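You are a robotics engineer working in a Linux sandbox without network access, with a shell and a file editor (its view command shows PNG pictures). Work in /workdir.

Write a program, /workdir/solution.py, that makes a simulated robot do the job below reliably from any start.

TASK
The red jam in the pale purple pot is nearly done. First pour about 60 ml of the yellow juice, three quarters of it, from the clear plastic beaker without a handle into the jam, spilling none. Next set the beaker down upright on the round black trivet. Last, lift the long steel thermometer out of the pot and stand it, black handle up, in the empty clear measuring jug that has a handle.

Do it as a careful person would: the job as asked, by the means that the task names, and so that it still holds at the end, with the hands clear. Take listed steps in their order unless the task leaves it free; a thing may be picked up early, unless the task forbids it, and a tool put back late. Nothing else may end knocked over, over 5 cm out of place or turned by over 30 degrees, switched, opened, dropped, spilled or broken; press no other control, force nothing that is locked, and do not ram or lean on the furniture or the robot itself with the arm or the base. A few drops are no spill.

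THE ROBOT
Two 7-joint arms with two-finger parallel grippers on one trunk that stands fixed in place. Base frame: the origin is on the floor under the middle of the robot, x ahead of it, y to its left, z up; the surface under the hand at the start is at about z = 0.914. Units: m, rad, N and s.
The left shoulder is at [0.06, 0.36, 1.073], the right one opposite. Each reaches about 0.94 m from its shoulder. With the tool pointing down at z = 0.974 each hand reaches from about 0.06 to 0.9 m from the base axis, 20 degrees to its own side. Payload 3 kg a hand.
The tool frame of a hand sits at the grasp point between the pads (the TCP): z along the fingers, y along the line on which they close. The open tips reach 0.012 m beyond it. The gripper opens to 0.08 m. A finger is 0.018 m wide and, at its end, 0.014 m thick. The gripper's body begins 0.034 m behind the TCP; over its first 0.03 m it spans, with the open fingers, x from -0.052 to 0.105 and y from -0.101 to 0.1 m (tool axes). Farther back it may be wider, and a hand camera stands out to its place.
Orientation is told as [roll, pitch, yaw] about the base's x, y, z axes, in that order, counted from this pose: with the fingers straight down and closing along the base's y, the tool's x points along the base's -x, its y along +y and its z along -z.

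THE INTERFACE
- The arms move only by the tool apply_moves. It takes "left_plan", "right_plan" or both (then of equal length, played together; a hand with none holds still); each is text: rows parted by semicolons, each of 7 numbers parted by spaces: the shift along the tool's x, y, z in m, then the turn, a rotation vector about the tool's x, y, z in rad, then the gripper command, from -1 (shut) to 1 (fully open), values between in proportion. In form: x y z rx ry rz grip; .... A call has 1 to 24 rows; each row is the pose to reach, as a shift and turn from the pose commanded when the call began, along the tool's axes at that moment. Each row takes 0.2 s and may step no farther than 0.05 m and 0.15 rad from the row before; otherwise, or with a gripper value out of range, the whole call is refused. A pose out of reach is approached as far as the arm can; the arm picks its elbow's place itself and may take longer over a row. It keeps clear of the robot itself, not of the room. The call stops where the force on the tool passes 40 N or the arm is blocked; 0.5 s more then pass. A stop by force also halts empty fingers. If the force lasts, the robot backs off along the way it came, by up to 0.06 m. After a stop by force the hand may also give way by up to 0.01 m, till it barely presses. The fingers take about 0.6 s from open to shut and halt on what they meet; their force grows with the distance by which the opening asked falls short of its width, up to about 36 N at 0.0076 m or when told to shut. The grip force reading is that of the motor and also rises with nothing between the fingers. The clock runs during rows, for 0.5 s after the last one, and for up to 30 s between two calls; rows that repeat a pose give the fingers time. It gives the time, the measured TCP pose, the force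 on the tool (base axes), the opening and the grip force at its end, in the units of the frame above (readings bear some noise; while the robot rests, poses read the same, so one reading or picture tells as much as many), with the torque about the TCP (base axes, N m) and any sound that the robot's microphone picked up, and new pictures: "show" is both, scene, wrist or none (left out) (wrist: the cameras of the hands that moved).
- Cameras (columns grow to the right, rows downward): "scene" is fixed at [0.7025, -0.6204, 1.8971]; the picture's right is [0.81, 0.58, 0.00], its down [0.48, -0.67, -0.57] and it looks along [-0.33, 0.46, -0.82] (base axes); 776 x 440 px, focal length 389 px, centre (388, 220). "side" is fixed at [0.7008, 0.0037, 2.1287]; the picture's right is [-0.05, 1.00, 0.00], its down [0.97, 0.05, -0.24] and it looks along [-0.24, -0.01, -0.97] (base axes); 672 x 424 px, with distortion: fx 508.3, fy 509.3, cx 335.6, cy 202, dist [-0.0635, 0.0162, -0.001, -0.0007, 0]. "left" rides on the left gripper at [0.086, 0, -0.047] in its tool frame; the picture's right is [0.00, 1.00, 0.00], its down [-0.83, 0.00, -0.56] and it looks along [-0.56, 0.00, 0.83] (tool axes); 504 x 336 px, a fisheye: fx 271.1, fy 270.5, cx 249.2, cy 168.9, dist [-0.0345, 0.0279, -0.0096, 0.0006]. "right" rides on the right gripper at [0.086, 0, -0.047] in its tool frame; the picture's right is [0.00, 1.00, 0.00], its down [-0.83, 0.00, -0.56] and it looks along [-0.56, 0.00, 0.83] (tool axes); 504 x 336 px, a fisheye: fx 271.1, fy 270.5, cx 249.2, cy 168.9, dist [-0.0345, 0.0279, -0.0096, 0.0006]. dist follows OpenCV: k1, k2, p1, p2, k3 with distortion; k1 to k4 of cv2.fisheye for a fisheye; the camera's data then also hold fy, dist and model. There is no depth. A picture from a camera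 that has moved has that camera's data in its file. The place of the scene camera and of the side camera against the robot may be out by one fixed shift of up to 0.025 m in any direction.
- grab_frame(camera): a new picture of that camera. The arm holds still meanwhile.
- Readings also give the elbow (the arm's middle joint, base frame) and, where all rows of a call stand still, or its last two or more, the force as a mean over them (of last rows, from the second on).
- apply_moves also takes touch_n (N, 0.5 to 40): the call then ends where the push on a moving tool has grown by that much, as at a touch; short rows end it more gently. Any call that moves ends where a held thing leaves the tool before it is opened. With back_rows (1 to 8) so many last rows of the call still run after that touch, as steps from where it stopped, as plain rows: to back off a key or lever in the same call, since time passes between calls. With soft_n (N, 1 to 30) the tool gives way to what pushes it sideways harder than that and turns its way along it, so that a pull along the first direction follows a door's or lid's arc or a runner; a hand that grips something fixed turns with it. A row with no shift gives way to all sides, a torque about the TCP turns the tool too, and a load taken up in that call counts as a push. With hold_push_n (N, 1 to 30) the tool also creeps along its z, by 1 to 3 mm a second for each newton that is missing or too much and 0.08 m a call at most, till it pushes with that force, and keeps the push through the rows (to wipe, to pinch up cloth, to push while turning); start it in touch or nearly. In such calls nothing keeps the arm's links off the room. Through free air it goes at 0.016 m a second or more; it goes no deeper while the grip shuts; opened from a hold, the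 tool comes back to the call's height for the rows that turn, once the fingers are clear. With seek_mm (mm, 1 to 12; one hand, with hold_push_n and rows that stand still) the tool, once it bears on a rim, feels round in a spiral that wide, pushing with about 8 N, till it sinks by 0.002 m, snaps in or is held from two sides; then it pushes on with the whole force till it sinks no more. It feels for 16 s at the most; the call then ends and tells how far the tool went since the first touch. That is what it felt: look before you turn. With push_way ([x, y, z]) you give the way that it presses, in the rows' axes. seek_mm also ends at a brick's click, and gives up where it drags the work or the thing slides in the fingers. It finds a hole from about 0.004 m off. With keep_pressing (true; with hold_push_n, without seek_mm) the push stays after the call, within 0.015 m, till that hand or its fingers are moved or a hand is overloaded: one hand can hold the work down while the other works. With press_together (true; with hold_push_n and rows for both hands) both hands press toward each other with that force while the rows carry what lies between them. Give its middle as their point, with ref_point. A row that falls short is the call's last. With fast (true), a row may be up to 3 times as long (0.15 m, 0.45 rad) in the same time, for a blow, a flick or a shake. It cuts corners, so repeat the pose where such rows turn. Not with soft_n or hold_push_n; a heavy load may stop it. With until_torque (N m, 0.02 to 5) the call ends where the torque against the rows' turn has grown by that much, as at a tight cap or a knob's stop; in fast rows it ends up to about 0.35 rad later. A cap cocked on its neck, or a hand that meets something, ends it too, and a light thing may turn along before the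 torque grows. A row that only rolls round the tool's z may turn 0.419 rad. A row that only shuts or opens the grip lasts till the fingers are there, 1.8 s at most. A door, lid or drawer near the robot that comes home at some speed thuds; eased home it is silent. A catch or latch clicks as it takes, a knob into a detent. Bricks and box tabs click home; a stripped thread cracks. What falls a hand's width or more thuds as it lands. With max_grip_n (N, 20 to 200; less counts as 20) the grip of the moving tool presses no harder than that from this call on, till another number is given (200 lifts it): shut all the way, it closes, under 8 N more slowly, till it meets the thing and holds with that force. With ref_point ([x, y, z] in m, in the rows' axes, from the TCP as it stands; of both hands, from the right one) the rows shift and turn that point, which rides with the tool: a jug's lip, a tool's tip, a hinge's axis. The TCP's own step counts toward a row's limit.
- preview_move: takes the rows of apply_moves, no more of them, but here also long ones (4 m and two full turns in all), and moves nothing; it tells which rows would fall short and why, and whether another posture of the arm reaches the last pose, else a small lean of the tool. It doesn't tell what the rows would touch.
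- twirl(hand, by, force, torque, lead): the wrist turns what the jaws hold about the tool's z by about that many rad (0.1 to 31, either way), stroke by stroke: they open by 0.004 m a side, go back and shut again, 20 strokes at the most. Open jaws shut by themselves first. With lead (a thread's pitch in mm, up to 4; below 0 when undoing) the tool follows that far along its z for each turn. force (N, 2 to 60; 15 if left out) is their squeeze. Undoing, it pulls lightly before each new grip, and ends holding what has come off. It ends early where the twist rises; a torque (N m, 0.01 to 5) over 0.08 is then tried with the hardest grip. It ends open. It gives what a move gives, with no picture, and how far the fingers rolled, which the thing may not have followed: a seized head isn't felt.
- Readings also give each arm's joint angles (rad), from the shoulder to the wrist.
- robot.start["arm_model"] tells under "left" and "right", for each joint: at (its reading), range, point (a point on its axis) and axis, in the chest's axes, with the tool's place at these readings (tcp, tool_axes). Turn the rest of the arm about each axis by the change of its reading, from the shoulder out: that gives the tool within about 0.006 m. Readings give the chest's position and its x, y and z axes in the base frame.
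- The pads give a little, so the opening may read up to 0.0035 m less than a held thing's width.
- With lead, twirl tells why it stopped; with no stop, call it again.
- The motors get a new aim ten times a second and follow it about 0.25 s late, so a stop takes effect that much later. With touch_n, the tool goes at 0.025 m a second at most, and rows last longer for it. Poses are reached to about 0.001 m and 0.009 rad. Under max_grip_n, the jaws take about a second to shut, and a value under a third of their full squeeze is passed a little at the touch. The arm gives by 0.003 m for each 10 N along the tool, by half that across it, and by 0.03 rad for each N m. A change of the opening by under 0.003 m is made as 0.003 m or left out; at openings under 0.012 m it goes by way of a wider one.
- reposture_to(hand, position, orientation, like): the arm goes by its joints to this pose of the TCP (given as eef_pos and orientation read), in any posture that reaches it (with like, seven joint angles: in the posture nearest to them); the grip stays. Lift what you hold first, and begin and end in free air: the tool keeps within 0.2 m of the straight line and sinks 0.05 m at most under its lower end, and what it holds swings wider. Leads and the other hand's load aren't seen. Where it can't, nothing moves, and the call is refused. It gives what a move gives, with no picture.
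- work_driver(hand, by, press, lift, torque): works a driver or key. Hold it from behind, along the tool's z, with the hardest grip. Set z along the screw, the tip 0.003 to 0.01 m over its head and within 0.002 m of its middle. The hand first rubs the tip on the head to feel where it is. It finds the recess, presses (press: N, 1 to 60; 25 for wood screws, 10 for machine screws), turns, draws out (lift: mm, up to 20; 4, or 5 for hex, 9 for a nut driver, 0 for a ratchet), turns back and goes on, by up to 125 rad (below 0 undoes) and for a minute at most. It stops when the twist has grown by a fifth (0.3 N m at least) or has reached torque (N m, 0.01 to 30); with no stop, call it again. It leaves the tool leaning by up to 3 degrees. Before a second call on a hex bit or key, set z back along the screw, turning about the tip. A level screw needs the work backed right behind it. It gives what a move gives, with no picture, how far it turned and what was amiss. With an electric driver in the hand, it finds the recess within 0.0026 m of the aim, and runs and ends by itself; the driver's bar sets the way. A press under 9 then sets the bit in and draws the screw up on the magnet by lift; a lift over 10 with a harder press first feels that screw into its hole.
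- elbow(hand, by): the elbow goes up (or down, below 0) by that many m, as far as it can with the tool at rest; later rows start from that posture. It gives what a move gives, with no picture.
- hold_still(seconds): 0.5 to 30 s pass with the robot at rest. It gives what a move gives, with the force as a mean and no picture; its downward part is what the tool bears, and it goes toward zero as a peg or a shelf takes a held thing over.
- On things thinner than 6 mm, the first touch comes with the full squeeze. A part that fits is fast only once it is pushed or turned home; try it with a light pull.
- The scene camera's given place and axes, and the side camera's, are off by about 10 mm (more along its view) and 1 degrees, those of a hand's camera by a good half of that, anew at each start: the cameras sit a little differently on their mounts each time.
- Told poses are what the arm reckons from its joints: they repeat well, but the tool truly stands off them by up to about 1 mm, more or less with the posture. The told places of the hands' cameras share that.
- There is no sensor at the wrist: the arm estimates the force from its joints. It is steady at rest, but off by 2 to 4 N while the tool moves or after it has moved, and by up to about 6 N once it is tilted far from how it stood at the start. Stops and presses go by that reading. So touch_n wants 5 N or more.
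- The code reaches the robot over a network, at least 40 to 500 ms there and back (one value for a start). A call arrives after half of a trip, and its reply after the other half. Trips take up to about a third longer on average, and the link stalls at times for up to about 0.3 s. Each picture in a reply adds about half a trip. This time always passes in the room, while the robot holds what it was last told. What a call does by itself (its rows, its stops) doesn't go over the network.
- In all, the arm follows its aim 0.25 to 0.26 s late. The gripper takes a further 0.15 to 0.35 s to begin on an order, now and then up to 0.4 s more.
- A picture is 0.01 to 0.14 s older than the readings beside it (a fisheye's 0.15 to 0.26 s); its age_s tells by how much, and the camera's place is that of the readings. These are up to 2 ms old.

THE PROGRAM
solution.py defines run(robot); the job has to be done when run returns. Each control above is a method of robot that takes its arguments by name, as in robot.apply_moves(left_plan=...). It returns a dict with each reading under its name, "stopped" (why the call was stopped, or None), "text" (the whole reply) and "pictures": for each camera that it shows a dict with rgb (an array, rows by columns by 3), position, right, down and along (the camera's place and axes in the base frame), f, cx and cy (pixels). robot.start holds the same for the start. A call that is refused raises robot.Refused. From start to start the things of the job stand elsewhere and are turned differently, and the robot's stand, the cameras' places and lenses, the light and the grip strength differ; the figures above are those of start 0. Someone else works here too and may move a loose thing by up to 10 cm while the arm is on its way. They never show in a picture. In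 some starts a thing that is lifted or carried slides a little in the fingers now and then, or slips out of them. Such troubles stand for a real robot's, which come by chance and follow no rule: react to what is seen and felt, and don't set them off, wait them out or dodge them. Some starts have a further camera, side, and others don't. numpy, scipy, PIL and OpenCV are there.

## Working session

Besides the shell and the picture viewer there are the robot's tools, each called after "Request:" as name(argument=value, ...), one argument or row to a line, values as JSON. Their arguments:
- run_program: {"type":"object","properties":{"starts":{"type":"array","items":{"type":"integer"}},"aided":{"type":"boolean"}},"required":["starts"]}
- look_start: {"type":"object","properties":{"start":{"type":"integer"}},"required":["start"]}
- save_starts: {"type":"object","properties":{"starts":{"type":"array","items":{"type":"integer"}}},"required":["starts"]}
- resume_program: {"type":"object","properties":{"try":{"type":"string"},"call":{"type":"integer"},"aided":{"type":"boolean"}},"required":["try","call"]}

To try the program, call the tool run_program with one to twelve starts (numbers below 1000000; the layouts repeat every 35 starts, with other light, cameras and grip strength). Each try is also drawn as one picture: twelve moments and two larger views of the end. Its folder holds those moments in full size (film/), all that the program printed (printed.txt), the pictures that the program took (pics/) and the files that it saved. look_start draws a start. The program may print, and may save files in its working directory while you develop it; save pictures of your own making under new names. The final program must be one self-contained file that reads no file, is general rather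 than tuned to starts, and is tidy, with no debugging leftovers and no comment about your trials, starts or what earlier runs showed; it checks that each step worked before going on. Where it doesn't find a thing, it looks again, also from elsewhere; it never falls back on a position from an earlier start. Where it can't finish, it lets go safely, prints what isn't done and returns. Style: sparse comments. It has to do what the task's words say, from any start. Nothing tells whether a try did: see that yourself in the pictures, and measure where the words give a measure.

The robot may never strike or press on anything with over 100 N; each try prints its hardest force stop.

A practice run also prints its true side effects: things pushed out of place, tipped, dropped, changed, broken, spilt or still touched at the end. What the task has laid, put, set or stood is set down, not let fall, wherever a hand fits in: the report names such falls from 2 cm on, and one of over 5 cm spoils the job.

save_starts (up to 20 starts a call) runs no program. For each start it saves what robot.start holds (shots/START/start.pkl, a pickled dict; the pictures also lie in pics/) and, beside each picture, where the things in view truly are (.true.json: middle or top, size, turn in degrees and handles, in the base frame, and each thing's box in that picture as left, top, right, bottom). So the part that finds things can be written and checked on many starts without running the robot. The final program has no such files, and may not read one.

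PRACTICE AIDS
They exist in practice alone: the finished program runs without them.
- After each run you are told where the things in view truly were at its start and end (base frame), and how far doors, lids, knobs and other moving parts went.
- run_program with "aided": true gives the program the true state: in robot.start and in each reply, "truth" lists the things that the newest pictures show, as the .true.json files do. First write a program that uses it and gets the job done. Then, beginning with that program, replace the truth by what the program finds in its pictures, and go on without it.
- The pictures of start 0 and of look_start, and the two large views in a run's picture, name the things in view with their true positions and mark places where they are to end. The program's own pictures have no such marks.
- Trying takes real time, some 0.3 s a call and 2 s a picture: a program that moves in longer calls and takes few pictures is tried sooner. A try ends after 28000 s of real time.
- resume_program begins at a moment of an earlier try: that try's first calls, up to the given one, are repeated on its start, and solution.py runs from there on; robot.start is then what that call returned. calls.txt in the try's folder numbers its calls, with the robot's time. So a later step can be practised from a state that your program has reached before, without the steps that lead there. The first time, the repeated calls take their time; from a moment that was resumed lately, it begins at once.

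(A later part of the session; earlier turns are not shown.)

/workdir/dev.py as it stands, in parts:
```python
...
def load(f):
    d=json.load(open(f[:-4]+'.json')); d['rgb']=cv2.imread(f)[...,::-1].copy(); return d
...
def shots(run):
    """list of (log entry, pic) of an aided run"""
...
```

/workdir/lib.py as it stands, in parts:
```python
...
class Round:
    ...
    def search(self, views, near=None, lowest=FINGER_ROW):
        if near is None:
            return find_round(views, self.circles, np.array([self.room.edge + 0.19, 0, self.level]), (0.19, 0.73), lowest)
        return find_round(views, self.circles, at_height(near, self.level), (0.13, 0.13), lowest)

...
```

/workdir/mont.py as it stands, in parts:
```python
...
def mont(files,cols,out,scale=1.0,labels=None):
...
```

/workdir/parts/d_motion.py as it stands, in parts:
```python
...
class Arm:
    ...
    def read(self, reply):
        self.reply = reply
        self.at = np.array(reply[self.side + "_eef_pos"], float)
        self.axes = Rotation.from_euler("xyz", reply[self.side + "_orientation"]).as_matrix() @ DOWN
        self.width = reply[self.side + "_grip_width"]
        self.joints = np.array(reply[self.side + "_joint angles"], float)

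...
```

```bash
cd /workdir; cat parts/harness.py; ls runs/029_start174 runs/029_start174/film; cat runs/029_start174/printed.txt | head -60; cat runs/029_start174/calls.txt | cut -c1-160 | head -80
```

```text
# ---- dev harness ----
import json, traceback, time
_run = run
def run(robot):
    G = globals(); LOG = []; T = {}; J = {}; out = []
    def say(*a): print(*a, end="; ")
    def note(r):
        for t in r.get("truth", []) or []:
            old = T.setdefault(t["name"], {})
            if t["name"] in ("trivet", "measuring jug", "jam pot") or (t["name"] == "measuring beaker" and not J.get("took")):
                if "centre" in t and "centre" in old and np.linalg.norm(np.subtract(t["centre"], old["centre"])) > 0.008:
                    say("MOVED", t["name"], np.round(np.subtract(t["centre"], old["centre"]), 3), where())
            old.update(t)
    def where():
        return "/".join([f.name for f in traceback.extract_stack() if hasattr(Job, f.name) and f.name[0] != "_"])
    grab = robot.grab_frame
    def grab_frame(camera):
        r = grab(camera=camera); note(r)
        arm = getattr(J["job"], camera, None) or J["job"].left
        LOG.append(dict(tag=where(), side=camera, t=arm.reply["t"], p=arm.at.tolist(), R=arm.axes.tolist(), q=arm.joints.tolist(), width=arm.width, fix=arm.fix.tolist(),
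                        held=[h.tolist() for h in arm.held] if arm.held else None, truth=json.loads(json.dumps(T))))
        json.dump(LOG, open("log.json", "w"))
        t = T.get("measuring beaker" if camera == "left" else "jam thermometer")
        if arm.held and t and any(x["name"] == t["name"] for x in r.get("truth", [])):
            c = arm.axes.T @ (t["centre"] - arm.at)
            if camera in J and np.linalg.norm(c - J[camera]) > 0.0025:
                say("SLID", np.round((c - J[camera]) * 1000).astype(int))
            J[camera] = c
        return r
    robot.grab_frame = grab_frame
    moves = robot.apply_moves
    def apply_moves(**k):
        try: r = moves(**k)
        except robot.Refused as e: say("REFUSED", where(), str(e)[:40]); raise
        if r["stopped"] and not (where().endswith("lower") and "changed by" in r["stopped"]) or "heard" in r["text"] or "out of reach" in r["text"]:
            say("STOP", where(), round(r["t"], 1), str(r["stopped"])[:70], r["text"][r["text"].find("heard"):][:30] if "heard" in r["text"] else "", "oor" * ("out of reach" in r["text"]))
        return r
    robot.apply_moves = apply_moves
    init = Job.__init__
    def __init__(self, robot): init(self, robot); J["job"] = self
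    Job.__init__ = __init__
    def wrap_(owner, name, show):
        f = getattr(owner, name) if owner else G[name]
        def g(*a, **k):
            try: r = f(*a, **k)
            except Exception as e:
                say("EXC", name, type(e).__name__, str(e)[:60]); raise
            s = show(r, *a, **k)
            if s: say(s)
            return r
        if owner: setattr(owner, name, g)
        else: G[name] = g
    names = dict(pot="jam pot", beaker="measuring beaker", trivet="trivet", jug="measuring jug")
    def searched(r, self, views, near=None, lowest=0):
        t = T.get(names[self.name]); e = ""
        if t: e = "(%d)" % round(1000 * apart(r[0], t.get("top", t.get("centre"))))
        return "%s%.2f%s" % (self.name[0], r[1], e)
    wrap_(Round, "search", searched)
    wrap_(None, "gauge", lambda r, v, pose, held, *g: "ml %.1f %.2f z%d s%d" % (r[0], r[2], round(1000 * (r[1][0] - held[0])[2]), round(rotvec(r[1][1] @ held[1].T)[1] / DEG)))
    wrap_(None, "fit_handle", lambda r, *a: "loop %s" % np.round(r[1], 1) if "find_leaning" not in [f.name for f in traceback.extract_stack()] else None)
    wrap_(None, "find_leaning", lambda r, *a: "leaning %s %d/%d (%d)" % (np.round(r[1], 1), round(np.arccos(r[0][1][2, 2]) / DEG), T["jam thermometer"]["tilt"], 1000 * np.linalg.norm(r[0][0] - T["jam thermometer"]["centre"])) if T else None)
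    wrap_(Job, "over_pot", lambda r, self: "in%d" % round(r[1] / DEG))
    wrap_(None, "find_clipped", lambda r, *a: "clip %d %.1f" % (round(bearing(r[0][1][:, 1]) / DEG), r[1]))
    def held_(r, self, held, balls):
        if "read_juice" not in where(): J[self.side] = held[0] + held[1] @ ([0, 0, .051] if self.side == "left" else [-.004, .0058, 0])
    wrap_(Arm, "hold", held_)
    def took(r, self): J["took"] = True; return "w%.1f t%d\n" % (self.left.width * 1000, self.left.reply["t"])
    wrap_(Job, "take_beaker", took)
    wrap_(Job, "take_thermometer", lambda r, self: "w%.1f t%d" % (self.right.width * 1000, self.right.reply["t"]))
    wrap_(Job, "lower", lambda r, self, arm, pose, *a: "down %s %.0f" % (r, 1000 * (arm.at[2] - pose[0][2])))
    wrap_(Job, "pour", lambda r, self: "poured %.1f t%d\n" % (self.start - self.juice, self.left.reply["t"]))
    wrap_(Arm, "choose", lambda r, *a, **k: None)
    elbow = robot.elbow
    def elbow_(hand, by):
        q = getattr(J["job"], hand).joints; r = elbow(hand=hand, by=by)
        say("elbow", np.round(q[:3], 1), np.round(r[hand + "_joint angles"][:3], 1), np.round(np.subtract(r[hand + "_eef_pos"], getattr(J["job"], hand).at) * 1000), r["stopped"]); return r
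    robot.elbow = elbow_
    note(robot.start)
    if "HOOK" in G: HOOK(G, J, T)
    _run(robot)
    print("end t", round(max(J["job"].left.reply["t"], J["job"].right.reply["t"])))
runs/029_start174:
calls.txt
film
film.png
log.json
pics
printed.txt
solution.py

runs/029_start174/film:
00_0s.png
01_19s.png
02_37s.png
03_57s.png
04_77s.png
05_93s.png
06_110s.png
07_137s.png
08_163s.png
09_192s.png
10_229s.png
11_257s.png
p0.54(1); b0.28(1); t0.65(1); j0.25(0); p0.56(1); clip 151 0.8; p0.61(1); clip 146 1.5; b0.40(2); b0.33(1); b0.27(0); w4.3 t77
; SLID [-3 -1  6]; p0.33(1); in10; ml 74.5 0.83 z4 s-5; ml 74.7 0.71 z4 s-5; ml 74.6 0.74 z4 s-5; ml 16.4 0.64 z5 s-3; poured 58.2 t136
; SLID [3 1 1]; t0.48(1); ml 16.3 0.48 z6 s2; ml 16.3 0.48 z7 s1; ml 16.3 0.44 z7 s1; down True 0; b0.45(2); t0.72(1); elbow [-0.7 -0.6  0.2] [-0.7 -0.6  0.2] [ 0.  0. -0.] None; j0.64(2); p0.39(1); clip 150 2.3; loop [0.8 0.6]; loop [0.4]; w39.2 t209; SLID [ 6  0 13]; j0.33(1); down True -3; leaning [0.2] 13/32 (92); leaning [0.5] 29/32 (8); end t 257
1 1.8 s apply_moves
2 2.8 s apply_moves
3 3.0 s preview_move
4 6.2 s apply_moves
5 7.4 s hold_still
6 7.6 s grab_frame
7 8.0 s preview_move
8 11.1 s apply_moves
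9 12.3 s hold_still
10 12.5 s grab_frame
11 12.9 s preview_move
12 14.3 s apply_moves
13 15.6 s hold_still
14 15.8 s grab_frame
15 16.1 s preview_move
16 18.9 s apply_moves
17 20.1 s hold_still
18 20.3 s grab_frame
19 20.7 s preview_move
20 23.4 s apply_moves
21 24.6 s hold_still
22 24.8 s grab_frame
23 25.2 s preview_move
24 28.3 s apply_moves
25 29.6 s hold_still
26 29.8 s grab_frame
27 30.2 s preview_move
28 32.9 s apply_moves
29 34.1 s hold_still
30 34.3 s grab_frame
31 34.6 s preview_move
32 37.4 s apply_moves
33 38.5 s hold_still
34 38.8 s grab_frame
35 44.2 s preview_move
36 47.1 s apply_moves
37 48.4 s hold_still
38 48.6 s grab_frame
39 49.2 s preview_move
40 50.7 s apply_moves
41 51.9 s hold_still
42 52.1 s grab_frame
43 52.5 s preview_move
44 55.4 s apply_moves
45 56.6 s hold_still
46 56.8 s grab_frame
47 58.2 s apply_moves
48 58.6 s preview_move
49 61.2 s apply_moves
50 62.4 s hold_still
51 62.6 s grab_frame
52 63.4 s preview_move
53 65.9 s apply_moves
54 67.1 s hold_still
55 67.3 s grab_frame
56 71.0 s apply_moves
57 72.3 s hold_still
58 72.5 s grab_frame
59 74.6 s apply_moves
60 77.2 s apply_moves
61 83.2 s preview_move
62 88.3 s apply_moves
63 93.4 s apply_moves
64 98.5 s apply_moves
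65 102.1 s apply_moves
66 103.3 s hold_still
67 103.5 s grab_frame
68 104.8 s hold_still
69 105.0 s grab_frame
70 106.9 s hold_still
71 107.1 s grab_frame
72 110.3 s hold_still
73 110.5 s grab_frame
74 113.5 s hold_still
75 113.7 s grab_frame
76 117.8 s apply_moves
77 123.3 s apply_moves
78 126.5 s hold_still
79 129.6 s apply_moves
80 131.3 s hold_still
```

View /workdir/runs/029_start174/film.png

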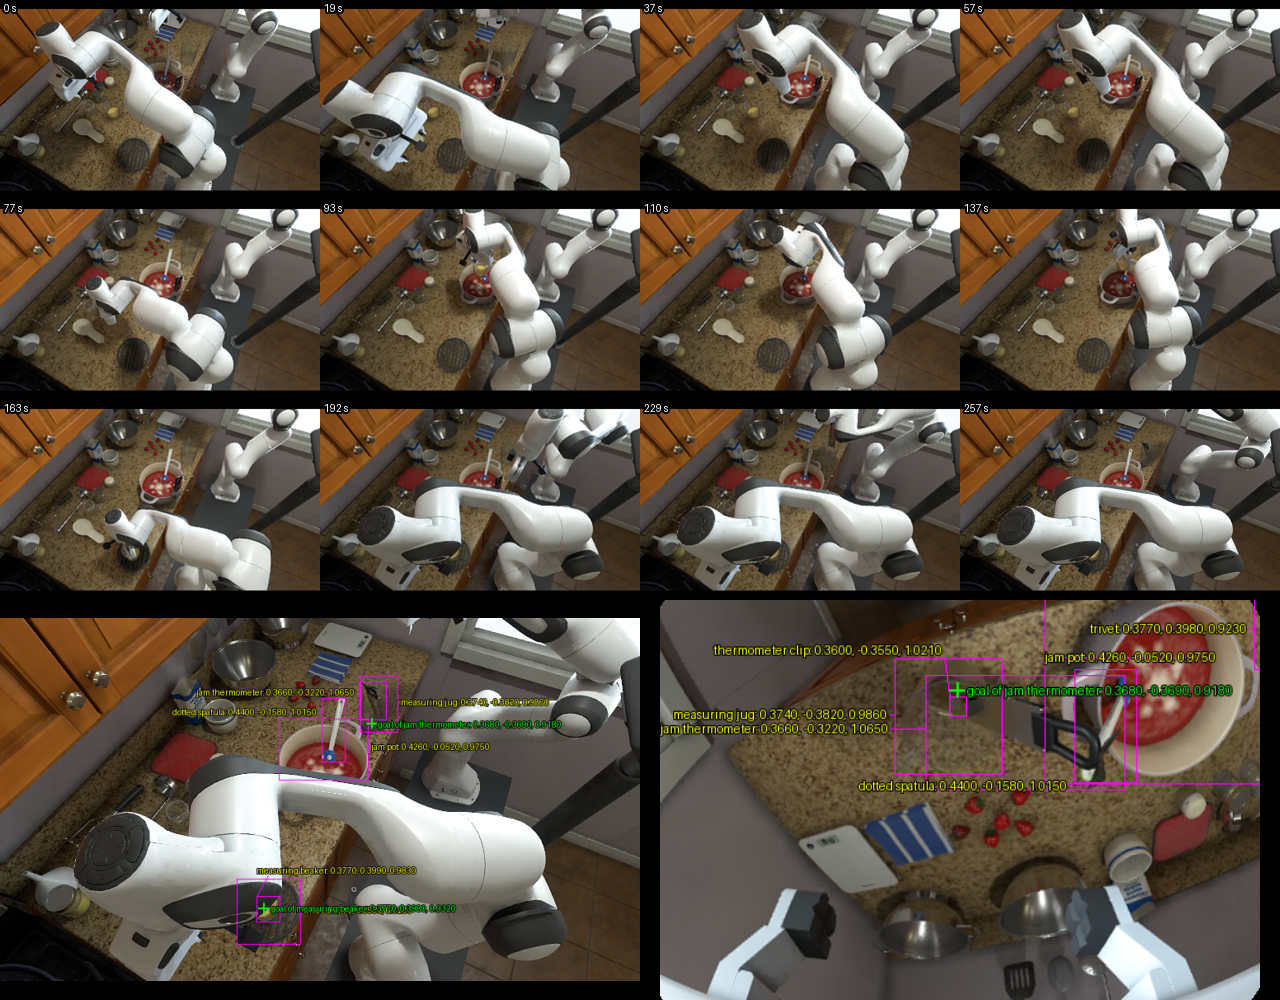

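```bash
cd /workdir; cat dev.py mont.py; ls runs/029_start174/pics | head -80; python3 - <<'E'
import json,numpy as np
L=json.load(open('runs/029_start174/log.json'))
for e in L:
    if e['side']=='left':
        b=e['truth'].get('measuring beaker')
        print(e['tag'],round(e['t'],1),np.round(e['p'],3),np.round(e['q'],2),round(e['width'],4),b)
E
```

```text
import glob,json,cv2,numpy as np,os
from mont import mont
def load(f):
    d=json.load(open(f[:-4]+'.json')); d['rgb']=cv2.imread(f)[...,::-1].copy(); return d
def pics(run,cam):
    r=glob.glob(f'runs/{run}*')[0]
    return [load(f) for f in sorted(glob.glob(f'{r}/pics/*_{cam}.png'))]
def canvas(v,s=3): return cv2.resize(v.rgb[...,::-1],None,fx=s,fy=s,interpolation=cv2.INTER_CUBIC)
def dots(im,v,P,s=3,col=(0,255,0),r=1):
    for u in v.project(np.asarray(P).reshape(-1,3)):
        cv2.circle(im,(int(round((u[0]+.5)*s-.5)),int(round((u[1]+.5)*s-.5))),r,col,-1)
def crop(im,v,P,half,s=3):
    u=(v.project(P)*s).astype(int); im=cv2.copyMakeBorder(im,half,half,half,half,0)
    u=np.clip(u,0,[v.w*s,v.h*s])
    return im[u[1]:u[1]+2*half,u[0]:u[0]+2*half]
def shots(run):
    """list of (log entry, pic) of an aided run"""
    r=glob.glob(f'runs/{run}')[0]
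    f=glob.glob(f'{r}/**/log.json',recursive=True)[0]
    L=json.load(open(f))
    fs=sorted(x for x in glob.glob(f'{r}/pics/*.png') if not os.path.basename(x).startswith('000_'))
    assert len(fs)==len(L),(len(fs),len(L))
    for e,f in zip(L,fs): e['file']=f; e['p']=np.array(e['p']); e['R']=np.array(e['R'])
    return L
def tagged(run,*tags): return [e for e in shots(run) if e['tag'] in tags]
def inhand(run):
    for e in shots(run):
        if e.get('held'):
            n='measuring beaker' if e['side']=='left' else 'jam thermometer'
            t=e['truth'].get(n)
            if not t: continue
            h=[np.array(x) for x in e['held']]
            c=h[0]+h[1]@([0,0,.051] if e['side']=='left' else [-.004,.0058,0])
            ax=e['R']@h[1][:,2]
            print(e['tag'][-30:],round(e['t']),'w%.1f'%(e['width']*1000),'true-held',np.round((e['R'].T@(np.array(t['centre'])-e['p'])-c)*1000,1),'tilt',t['tilt'],round(np.degrees(np.arccos(ax[2])),1))
import cv2,numpy as np,sys
def mont(files,cols,out,scale=1.0,labels=None):
    ims=[]
    for i,f in enumerate(files):
        im=cv2.imread(f) if isinstance(f,str) else f.copy()
        if scale!=1: im=cv2.resize(im,None,fx=scale,fy=scale,interpolation=cv2.INTER_AREA if scale<1 else cv2.INTER_CUBIC)
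        if labels: cv2.putText(im,str(labels[i]),(4,16),0,0.55,(0,255,0),2)
        ims.append(im)
    h=max(i.shape[0] for i in ims);w=max(i.shape[1] for i in ims)
    rows=(len(ims)+cols-1)//cols
    M=np.zeros((rows*h,cols*w,3),np.uint8)
    for k,im in enumerate(ims): M[k//cols*h:k//cols*h+im.shape[0],k%cols*w:k%cols*w+im.shape[1]]=im
    cv2.imwrite(out,M)
000_left.json
000_left.png
000_right.json
000_right.png
000_scene.json
000_scene.png
000_side.json
000_side.png
007_left.json
007_left.png
012_left.json
012_left.png
016_right.json
016_right.png
021_right.json
021_right.png
026_right.json
026_right.png
030_right.json
030_right.png
035_left.json
035_left.png
040_left.json
040_left.png
045_right.json
045_right.png
050_right.json
050_right.png
055_right.json
055_right.png
061_left.json
061_left.png
065_left.json
065_left.png
069_left.json
069_left.png
083_left.json
083_left.png
086_right.json
086_right.png
088_left.json
088_left.png
091_left.json
091_left.png
093_left.json
093_left.png
101_left.json
101_left.png
109_left.json
109_left.png
111_left.json
111_left.png
113_left.json
113_left.png
116_left.json
116_left.png
126_left.json
126_left.png
129_left.json
129_left.png
137_right.json
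137_right.png
142_right.json
142_right.png
147_right.json
147_right.png
151_right.json
151_right.png
162_right.json
162_right.png
176_right.json
176_right.png
180_right.json
180_right.png
attempt/survey/look_from 7.4 [0.42 0.46 1.31] [ 0.28 -0.58 -0.4   1.97 -0.12  1.7  -1.39] 0.0799 {'name': 'measuring beaker', 'centre': [0.609, 0.239, 0.965], 'size': [0.088, 0.086, 0.102], 'yaw': -91.0, 'tilt': 0, 'foot_top_z': [0.914, 1.016]}
attempt/survey/look_from 12.3 [0.42 0.48 1.31] [-0.02 -0.27 -0.2   1.7  -0.14  2.06 -0.24] 0.0799 {'name': 'measuring beaker', 'centre': [0.609, 0.239, 0.965], 'size': [0.088, 0.086, 0.102], 'yaw': -91.0, 'tilt': 0, 'foot_top_z': [0.914, 1.016]}
attempt/survey/look_from 34.1 [0.45 0.14 1.33] [ 0.21 -0.09  0.22  1.47  0.15  2.02  0.47] 0.0799 {'name': 'measuring beaker', 'centre': [0.609, 0.239, 0.965], 'size': [0.088, 0.086, 0.102], 'yaw': -91.0, 'tilt': 0, 'foot_top_z': [0.914, 1.016]}
attempt/survey/look_from 38.5 [0.42 0.2  1.33] [ 0.04 -0.44  0.22  1.84  0.2   1.77  1.32] 0.0799 {'name': 'measuring beaker', 'centre': [0.609, 0.239, 0.965], 'size': [0.088, 0.086, 0.102], 'yaw': -91.0, 'tilt': 0, 'foot_top_z': [0.914, 1.016]}
attempt/pour/take_beaker/sight 62.4 [0.609 0.272 1.109] [-0.08 -0.    0.08  2.02  0.57  1.19  1.34] 0.044 {'name': 'measuring beaker', 'centre': [0.609, 0.239, 0.965], 'size': [0.088, 0.086, 0.102], 'yaw': -91.0, 'tilt': 0, 'foot_top_z': [0.914, 1.016]}
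attempt/pour/take_beaker 67.1 [0.576 0.269 1.051] [ 0.   -0.08  0.16  2.24  0.08  0.92  0.89] 0.044 {'name': 'measuring beaker', 'centre': [0.609, 0.239, 0.965], 'size': [0.088, 0.086, 0.102], 'yaw': -91.0, 'tilt': 0, 'foot_top_z': [0.914, 1.016]}
attempt/pour/take_beaker 72.3 [0.58  0.266 0.991] [0.01 0.01 0.16 2.29 0.07 0.77 0.9 ] 0.044 {'name': 'measuring beaker', 'centre': [0.609, 0.239, 0.965], 'size': [0.088, 0.086, 0.102], 'yaw': -91.0, 'tilt': 0, 'foot_top_z': [0.914, 1.016]}
attempt/pour/over_pot 103.3 [ 0.423 -0.094  1.228] [ 0.4  -0.15  0.32  1.97  0.76  1.09 -2.97] 0.0043 {'name': 'measuring beaker', 'centre': [0.422, -0.086, 1.177], 'size': [0.088, 0.086, 0.102], 'yaw': 18.0, 'tilt': 45, 'foot_top_z': [1.098, 1.257]}
attempt/pour/measure_out/read_juice 106.9 [ 0.423 -0.094  1.228] [ 0.4  -0.15  0.32  1.97  0.76  1.09 -2.97] 0.0043 {'name': 'measuring beaker', 'centre': [0.422, -0.086, 1.177], 'size': [0.088, 0.086, 0.102], 'yaw': 18.0, 'tilt': 45, 'foot_top_z': [1.098, 1.257]}
attempt/pour/measure_out/read_juice 110.3 [ 0.423 -0.094  1.228] [ 0.4  -0.15  0.32  1.97  0.76  1.09 -2.97] 0.0043 {'name': 'measuring beaker', 'centre': [0.422, -0.086, 1.177], 'size': [0.088, 0.086, 0.102], 'yaw': 18.0, 'tilt': 45, 'foot_top_z': [1.098, 1.257]}
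attempt/pour/measure_out/read_juice 113.5 [ 0.423 -0.094  1.228] [ 0.4  -0.15  0.32  1.97  0.76  1.09 -2.97] 0.0043 {'name': 'measuring beaker', 'centre': [0.422, -0.086, 1.177], 'size': [0.088, 0.086, 0.102], 'yaw': 18.0, 'tilt': 45, 'foot_top_z': [1.098, 1.257]}
attempt/pour/measure_out/read_juice 131.3 [ 0.424 -0.084  1.229] [ 0.42 -0.22  0.28  2.09  0.93  0.98 -3.09] 0.0041 {'name': 'measuring beaker', 'centre': [0.425, -0.084, 1.178], 'size': [0.088, 0.086, 0.102], 'yaw': 18.0, 'tilt': 52, 'foot_top_z': [1.098, 1.258]}
attempt/set_beaker_down/sight 146.6 [0.408 0.373 1.084] [-0.01 -0.62  0.02  2.62 -0.09  1.18 -2.24] 0.0029 {'name': 'measuring beaker', 'centre': [0.379, 0.401, 1.052], 'size': [0.088, 0.086, 0.102], 'yaw': 100.0, 'tilt': 5, 'foot_top_z': [0.996, 1.108]}
attempt/set_beaker_down/read_juice 148.7 [0.408 0.373 1.084] [-0.02 -0.62  0.02  2.62 -0.09  1.18 -2.24] 0.0029 {'name': 'measuring beaker', 'centre': [0.379, 0.401, 1.052], 'size': [0.088, 0.086, 0.102], 'yaw': 100.0, 'tilt': 5, 'foot_top_z': [0.996, 1.108]}
attempt/set_beaker_down/read_juice 151.2 [0.408 0.373 1.084] [-0.01 -0.62  0.02  2.62 -0.09  1.18 -2.24] 0.0029 {'name': 'measuring beaker', 'centre': [0.379, 0.401, 1.052], 'size': [0.088, 0.086, 0.102], 'yaw': 100.0, 'tilt': 5, 'foot_top_z': [0.996, 1.109]}
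attempt/set_beaker_down/read_juice 153.7 [0.408 0.373 1.084] [-0.01 -0.62  0.02  2.62 -0.09  1.18 -2.24] 0.0029 {'name': 'measuring beaker', 'centre': [0.379, 0.401, 1.052], 'size': [0.088, 0.086, 0.102], 'yaw': 100.0, 'tilt': 5, 'foot_top_z': [0.996, 1.109]}
attempt/set_beaker_down/sight 170.3 [0.377 0.364 1.128] [-0.23 -0.8   0.42  2.63 -0.23  1.31 -1.44] 0.0442 {'name': 'measuring beaker', 'centre': [0.377, 0.399, 0.983], 'size': [0.088, 0.086, 0.102], 'yaw': 100.0, 'tilt': 0, 'foot_top_z': [0.932, 1.034]}
attempt/set_beaker_down 171.8 [0.377 0.364 1.128] [-0.23 -0.8   0.42  2.63 -0.23  1.31 -1.44] 0.0442 {'name': 'measuring beaker', 'centre': [0.377, 0.399, 0.983], 'size': [0.088, 0.086, 0.102], 'yaw': 100.0, 'tilt': 0, 'foot_top_z': [0.932, 1.034]}
```

```bash
cd /workdir; python3 - <<'E'
from mont import mont
r='runs/029_start174/pics/'
mont([r+'069_left.png',r+'083_left.png',r+'086_right.png',r+'101_left.png'],2,'v/a.png',1.4)
mont(['runs/029_start174/film/04_77s.png','runs/029_start174/film/05_93s.png','runs/029_start174/film/06_110s.png','runs/029_start174/film/08_163s.png'],2,'v/b.png',1.0)
E
cat runs/029_start174/pics/083_left.json | head -30; sed -n 58,68p runs/029_start174/calls.txt
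```

```text
{"position": [0.5142, -0.0866, 1.2637], "right": [-0.1988, -0.7415, 0.6408], "down": [-0.7044, 0.5628, 0.4327], "along": [-0.6815, -0.3653, -0.6341], "f": 271.1, "cx": 249.2, "cy": 168.9, "fy": 270.5, "dist": [-0.0345, 0.0279, -0.0096, 0.0006], "model": "fisheye", "age_s": 0.211}58 72.5 s grab_frame
59 74.6 s apply_moves
60 77.2 s apply_moves
61 83.2 s preview_move
62 88.3 s apply_moves
63 93.4 s apply_moves
64 98.5 s apply_moves
65 102.1 s apply_moves
66 103.3 s hold_still
67 103.5 s grab_frame
68 104.8 s hold_still
```

View /workdir/v/a.png

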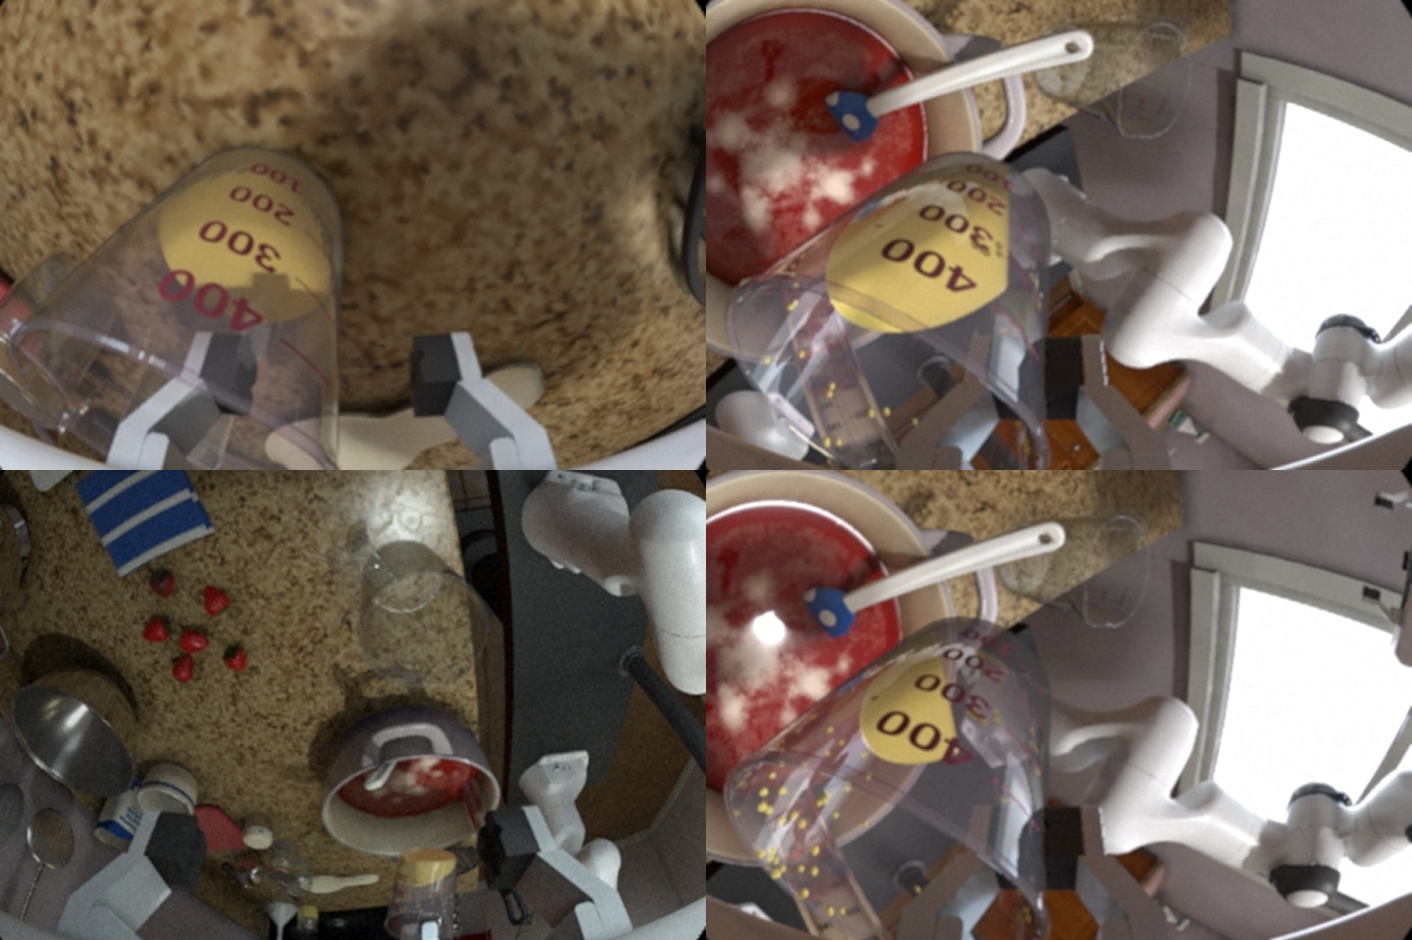

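View /workdir/v/b.png

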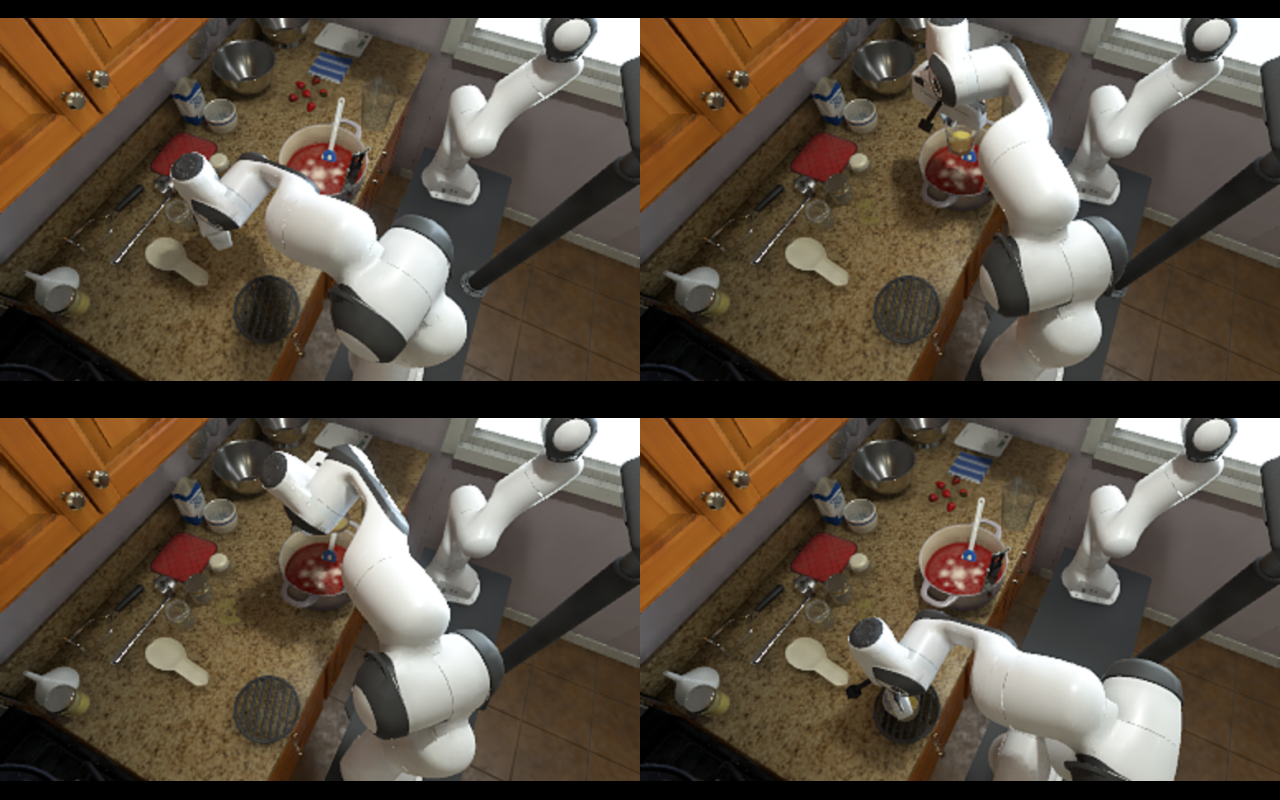

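```bash
cd /workdir; python3 - <<'E'
import glob,re
for f in sorted(glob.glob('runs/0[12]*/printed.txt')):
    t=open(f).read()
    m=re.search(r'w(\d\.\d) t\d+\n(.*?)poured',t,re.S)
    if m:
        s=m.group(2)
        ml=re.findall(r'ml ([\d.]+) [\d.]+ z(-?\d+) s(-?\d+)',s)
        print(f[5:-12],m.group(1),re.findall(r'SLID \[[^\]]*\]',s),ml[:1],end=' | ')
E
```

```text
013_start116 4.7 [] [('86.1', '3', '-4')] | 013_start140 4.6 [] [('82.5', '2', '0')] | 013_start141 4.5 [] [('82.7', '0', '-1')] | 014_start142 3.4 [] [('81.0', '1', '0')] | 014_start143 4.1 [] [('81.5', '2', '-4')] | 014_start144 4.8 [] [('82.3', '2', '-1')] | 014_start145 3.2 [] [('77.1', '-2', '-1')] | 015_start0 4.5 ['SLID [1 0 9]'] [('74.7', '10', '0')] | 015_start140 4.5 [] [('79.8', '1', '-1')] | 015_start141 4.5 [] [('79.8', '-1', '-1')] | 015_start146 4.3 [] [('83.1', '1', '-1')] | 015_start147 4.4 [] [('79.3', '0', '0')] | 015_start148 4.7 [] [('82.3', '1', '-1')] | 015_start149 3.9 [] [('79.4', '-2', '0')] | 015_start150 3.8 [] [('80.8', '1', '-1')] | 018_start149 3.0 ['SLID [ 0 -1  6]', 'SLID [  0 -32   1]', 'SLID [ 0 47  4]'] [('77.5', '4', '-2')] | 019_start149 3.6 [] [('78.2', '-3', '0')] | 019_start151 4.8 [] [('81.5', '-1', '0')] | 019_start152 3.8 [] [('80.4', '-1', '-2')] | 019_start153 4.7 [] [('80.9', '0', '-1')] | 019_start155 3.5 [] [('82.9', '2', '-2')] | 022_start0 4.5 [] [('80.7', '0', '-1')] | 022_start141 4.5 [] [('79.5', '-1', '-1')] | 022_start151 4.8 [] [('81.4', '-1', '-1')] | 022_start154 4.8 [] [('81.4', '1', '-1')] | 022_start157 4.7 [] [('80.0', '0', '-1')] | 023_start141 4.5 [] [('78.0', '-2', '-1')] | 023_start156 4.8 [] [('78.1', '-1', '0')] | 023_start158 3.0 [] [('80.6', '1', '-1')] | 023_start159 4.0 [] [('81.7', '0', '-1')] | 023_start160 2.9 [] [('80.1', '1',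 '0')] | 023_start161 3.4 [] [('80.0', '-1', '-1')] | 023_start162 4.8 [] [('78.9', '-1', '0')] | 023_start163 4.5 [] [('80.0', '0', '0')] | 023_start165 4.6 [] [('79.6', '-1', '-1')] | 027_start166 4.5 [] [('80.5', '0', '0')] | 027_start169 3.8 [] [('80.6', '1', '-1')] | 029_start167 3.6 [] [('75.7', '-2', '0')] | 029_start169 4.1 [] [('81.0', '2', '-2')] | 029_start170 4.3 [] [('78.7', '-2', '0')] | 029_start171 3.4 [] [('78.8', '-3', '-1')] | 029_start173 3.4 [] [('80.0', '0', '0')] | 029_start174 4.3 ['SLID [-3 -1  6]'] [('74.5', '4', '-5')] | 
```

```bash
cd /workdir; python3 - <<'E'
import cv2,numpy as np
from mont import mont
r='runs/029_start174/film/'
ims=[cv2.imread(r+f) for f in ('03_57s.png','04_77s.png','05_93s.png','08_163s.png')]
print(ims[0].shape)
mont([cv2.resize(i[120:300,130:370],None,fx=3,fy=3,interpolation=cv2.INTER_CUBIC) for i in ims],2,'v/a.png')
E
cat parts/c_juice.py
```

```text
(400, 640, 3)


def beaker_radius(height):
    return BEAKER_BORE + BEAKER_FLARE * (height - BEAKER_FLOOR)


def juice_ml(lean, level):
    """The volume under a level, counted from the middle of the foot, in a beaker that leans so."""
    step = (BEAKER_HEIGHT - BEAKER_FLOOR) / 200
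    h = BEAKER_FLOOR + (np.arange(200) + 0.5) * step
    r = beaker_radius(h)
    k = np.clip((h * np.cos(lean) - level) / (r * np.sin(lean)), -1, 1)
    return 1e6 * step * np.sum(r * r * (np.arccos(k) - k * np.sqrt(1 - k * k)))


def juice_level(lean, ml):
    return brentq(lambda z: juice_ml(lean, z) - np.clip(ml, 1, 170), -0.05, 0.12, xtol=1e-10)


def tip_angle(ml):
    """How far the beaker has to lean for that much juice to stay in it."""
    def staying(lean):
        return juice_ml(lean, BEAKER_HEIGHT * np.cos(lean) - beaker_radius(BEAKER_HEIGHT) * np.sin(lean) + LIP_HEAD)

    return brentq(lambda lean: staying(lean) - np.clip(ml, 2, 200), 40 * DEG, 89 * DEG)


def shore(view, foot, axis, ml):
    """The far edge of the juice's surface: along the wall and, in a tipped beaker, across the floor."""
    if axis[2] < np.cos(28 * DEG):
        return wedge(view, foot, axis, ml)
    level = juice_level(0.01, ml)
    return circle_outline(view, foot + axis * level, beaker_radius(level), bearing(foot - view.at) + np.linspace(-2, 2, 66))


def wedge(view, foot, axis, ml):
    lean, side = np.arccos(axis[2]), unit(np.cross(axis, UP))
    low = np.cross(axis, side)
    side = side * np.sign(side @ (foot - view.at))
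    level = juice_level(lean, ml)
    wet = np.arccos(np.clip((BEAKER_FLOOR * np.cos(lean) - level) / (BEAKER_BORE * np.sin(lean)), -0.99, 0.98))
    a = wet * np.linspace(-0.25, 0.95, 44)[:, None]
    out = np.cos(a) * low + np.sin(a) * side
    base, rise = axis * BEAKER_FLOOR + BEAKER_BORE * out, axis + BEAKER_FLARE * out
    wall = base + rise * ((level - base[:, 2]) / rise[:, 2])[:, None]
    floor = axis * BEAKER_FLOOR + BEAKER_BORE * (np.cos(wet) * low + np.sin(wet) * np.linspace(0.9, -0.6, 22)[:, None] * side)
    lines = [view.project(foot + line) for line in (wall, floor)]
    uv, normal = np.vstack(lines), unit(np.vstack([np.gradient(line, axis=0) for line in lines])[:, ::-1] * [1, -1])
    return uv, normal * np.sign(np.sum(normal * (uv - (lines[0][9] + lines[1][11]) / 2), 1))[:, None]


def edge_strength(view, image, uv, normal, cap):
    fall = pixels(image, (uv - 2 * normal)[None])[0] - pixels(image, (uv + 2 * normal)[None])[0]
    return np.mean(np.clip(fall, -cap, cap) * view.inside(uv)) / cap


def gauge(view, pose, held, ml, doubt):
    """Fits the juice in the held beaker, which is ml +- doubt. Gives the ml, the beaker's pose in the tool frame and how well they fit."""
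    # Closing the image fills in the figures printed on the wall.
    image = cv2.morphologyEx(yellowness(view), cv2.MORPH_CLOSE, cv2.getStructuringElement(cv2.MORPH_ELLIPSE, (13, 13)))

    def shifted(x):
        return chained((x[:3], turn(x[3:6])), held)

    def outline(v, x):
        foot, axes = chained(pose, shifted(x))
        return shore(v, foot, axes[:, 2], ml + x[6])

    starts = [np.array([0, 0, z, 0, swing, 0, more]) for z in np.arange(-0.003, 0.025, 0.003)
              for swing in np.arange(-0.3, 0.31, 0.05) for more in np.linspace(-doubt, doubt, 2 * int(doubt / 4) + 1)]
    starts.sort(key=lambda x: 4 * abs(x[2]) + 0.3 * abs(x[4]) - edge_strength(view, image, *outline(view, x), 0.12))
    spread = [0.0012, 0.0008, 0.008, 0.01, 0.08, 0.015, 2 * doubt]
    x, share = max((fit_edges([(view, image, outline)], spread, (5, 3, 2), 0.05, x) for x in starts[:4]),
                   key=lambda fit: fit[1][0] - 0.01 * np.sum((fit[0] / spread) ** 2))
    return ml + x[6], shifted(x), share[0]
```

View /workdir/v/a.png

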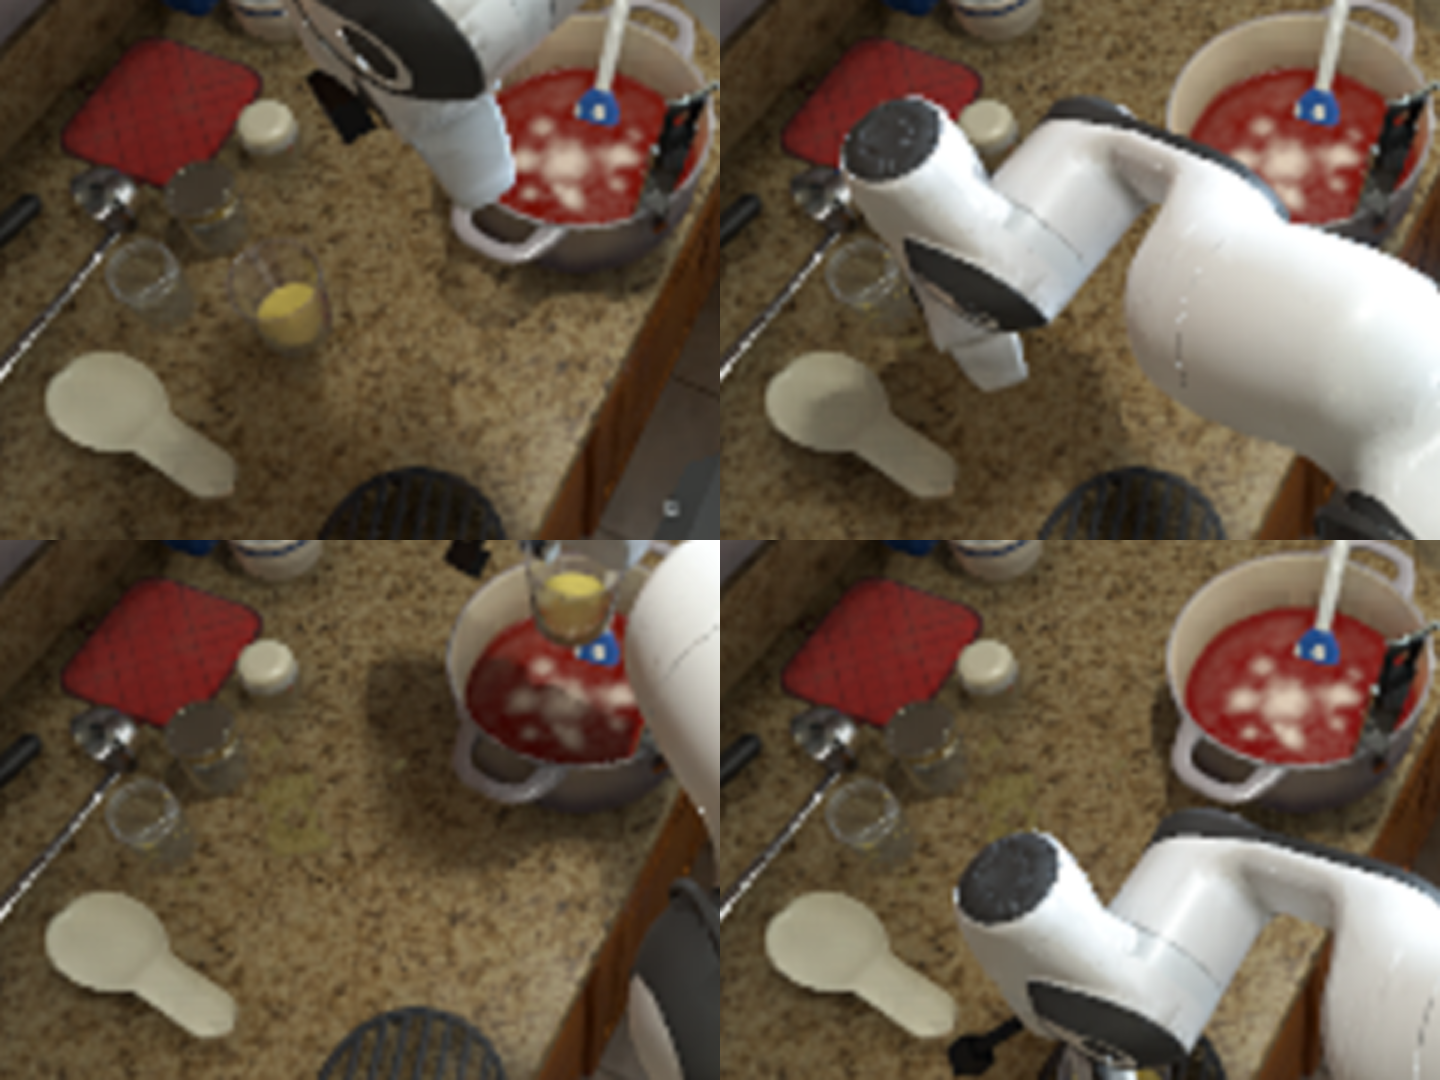

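```bash
cd /workdir; cat > t41.py <<'E'
import sys,glob,dev,cv2,numpy as np
from mont import mont
ims=[];lab=[]
for pat in sys.argv[1:]:
  for r in sorted(glob.glob('runs/'+pat)):
    try: L=dev.shots(r[5:])
    except Exception as e: continue
    E=[e for e in L if e['side']=='left' and 'over_pot' in e['tag'] and e['held']]
    if E:
        im=cv2.imread(E[0]['file']); ims.append(im[100:336,0:270]); lab.append(r[5:].replace('_start',' '))
mont(ims,6,'v/a.png',1.0,lab); print(len(ims))
E
python3 t41.py '018*' '019*' '02[2-9]*'
```

```text
33
```

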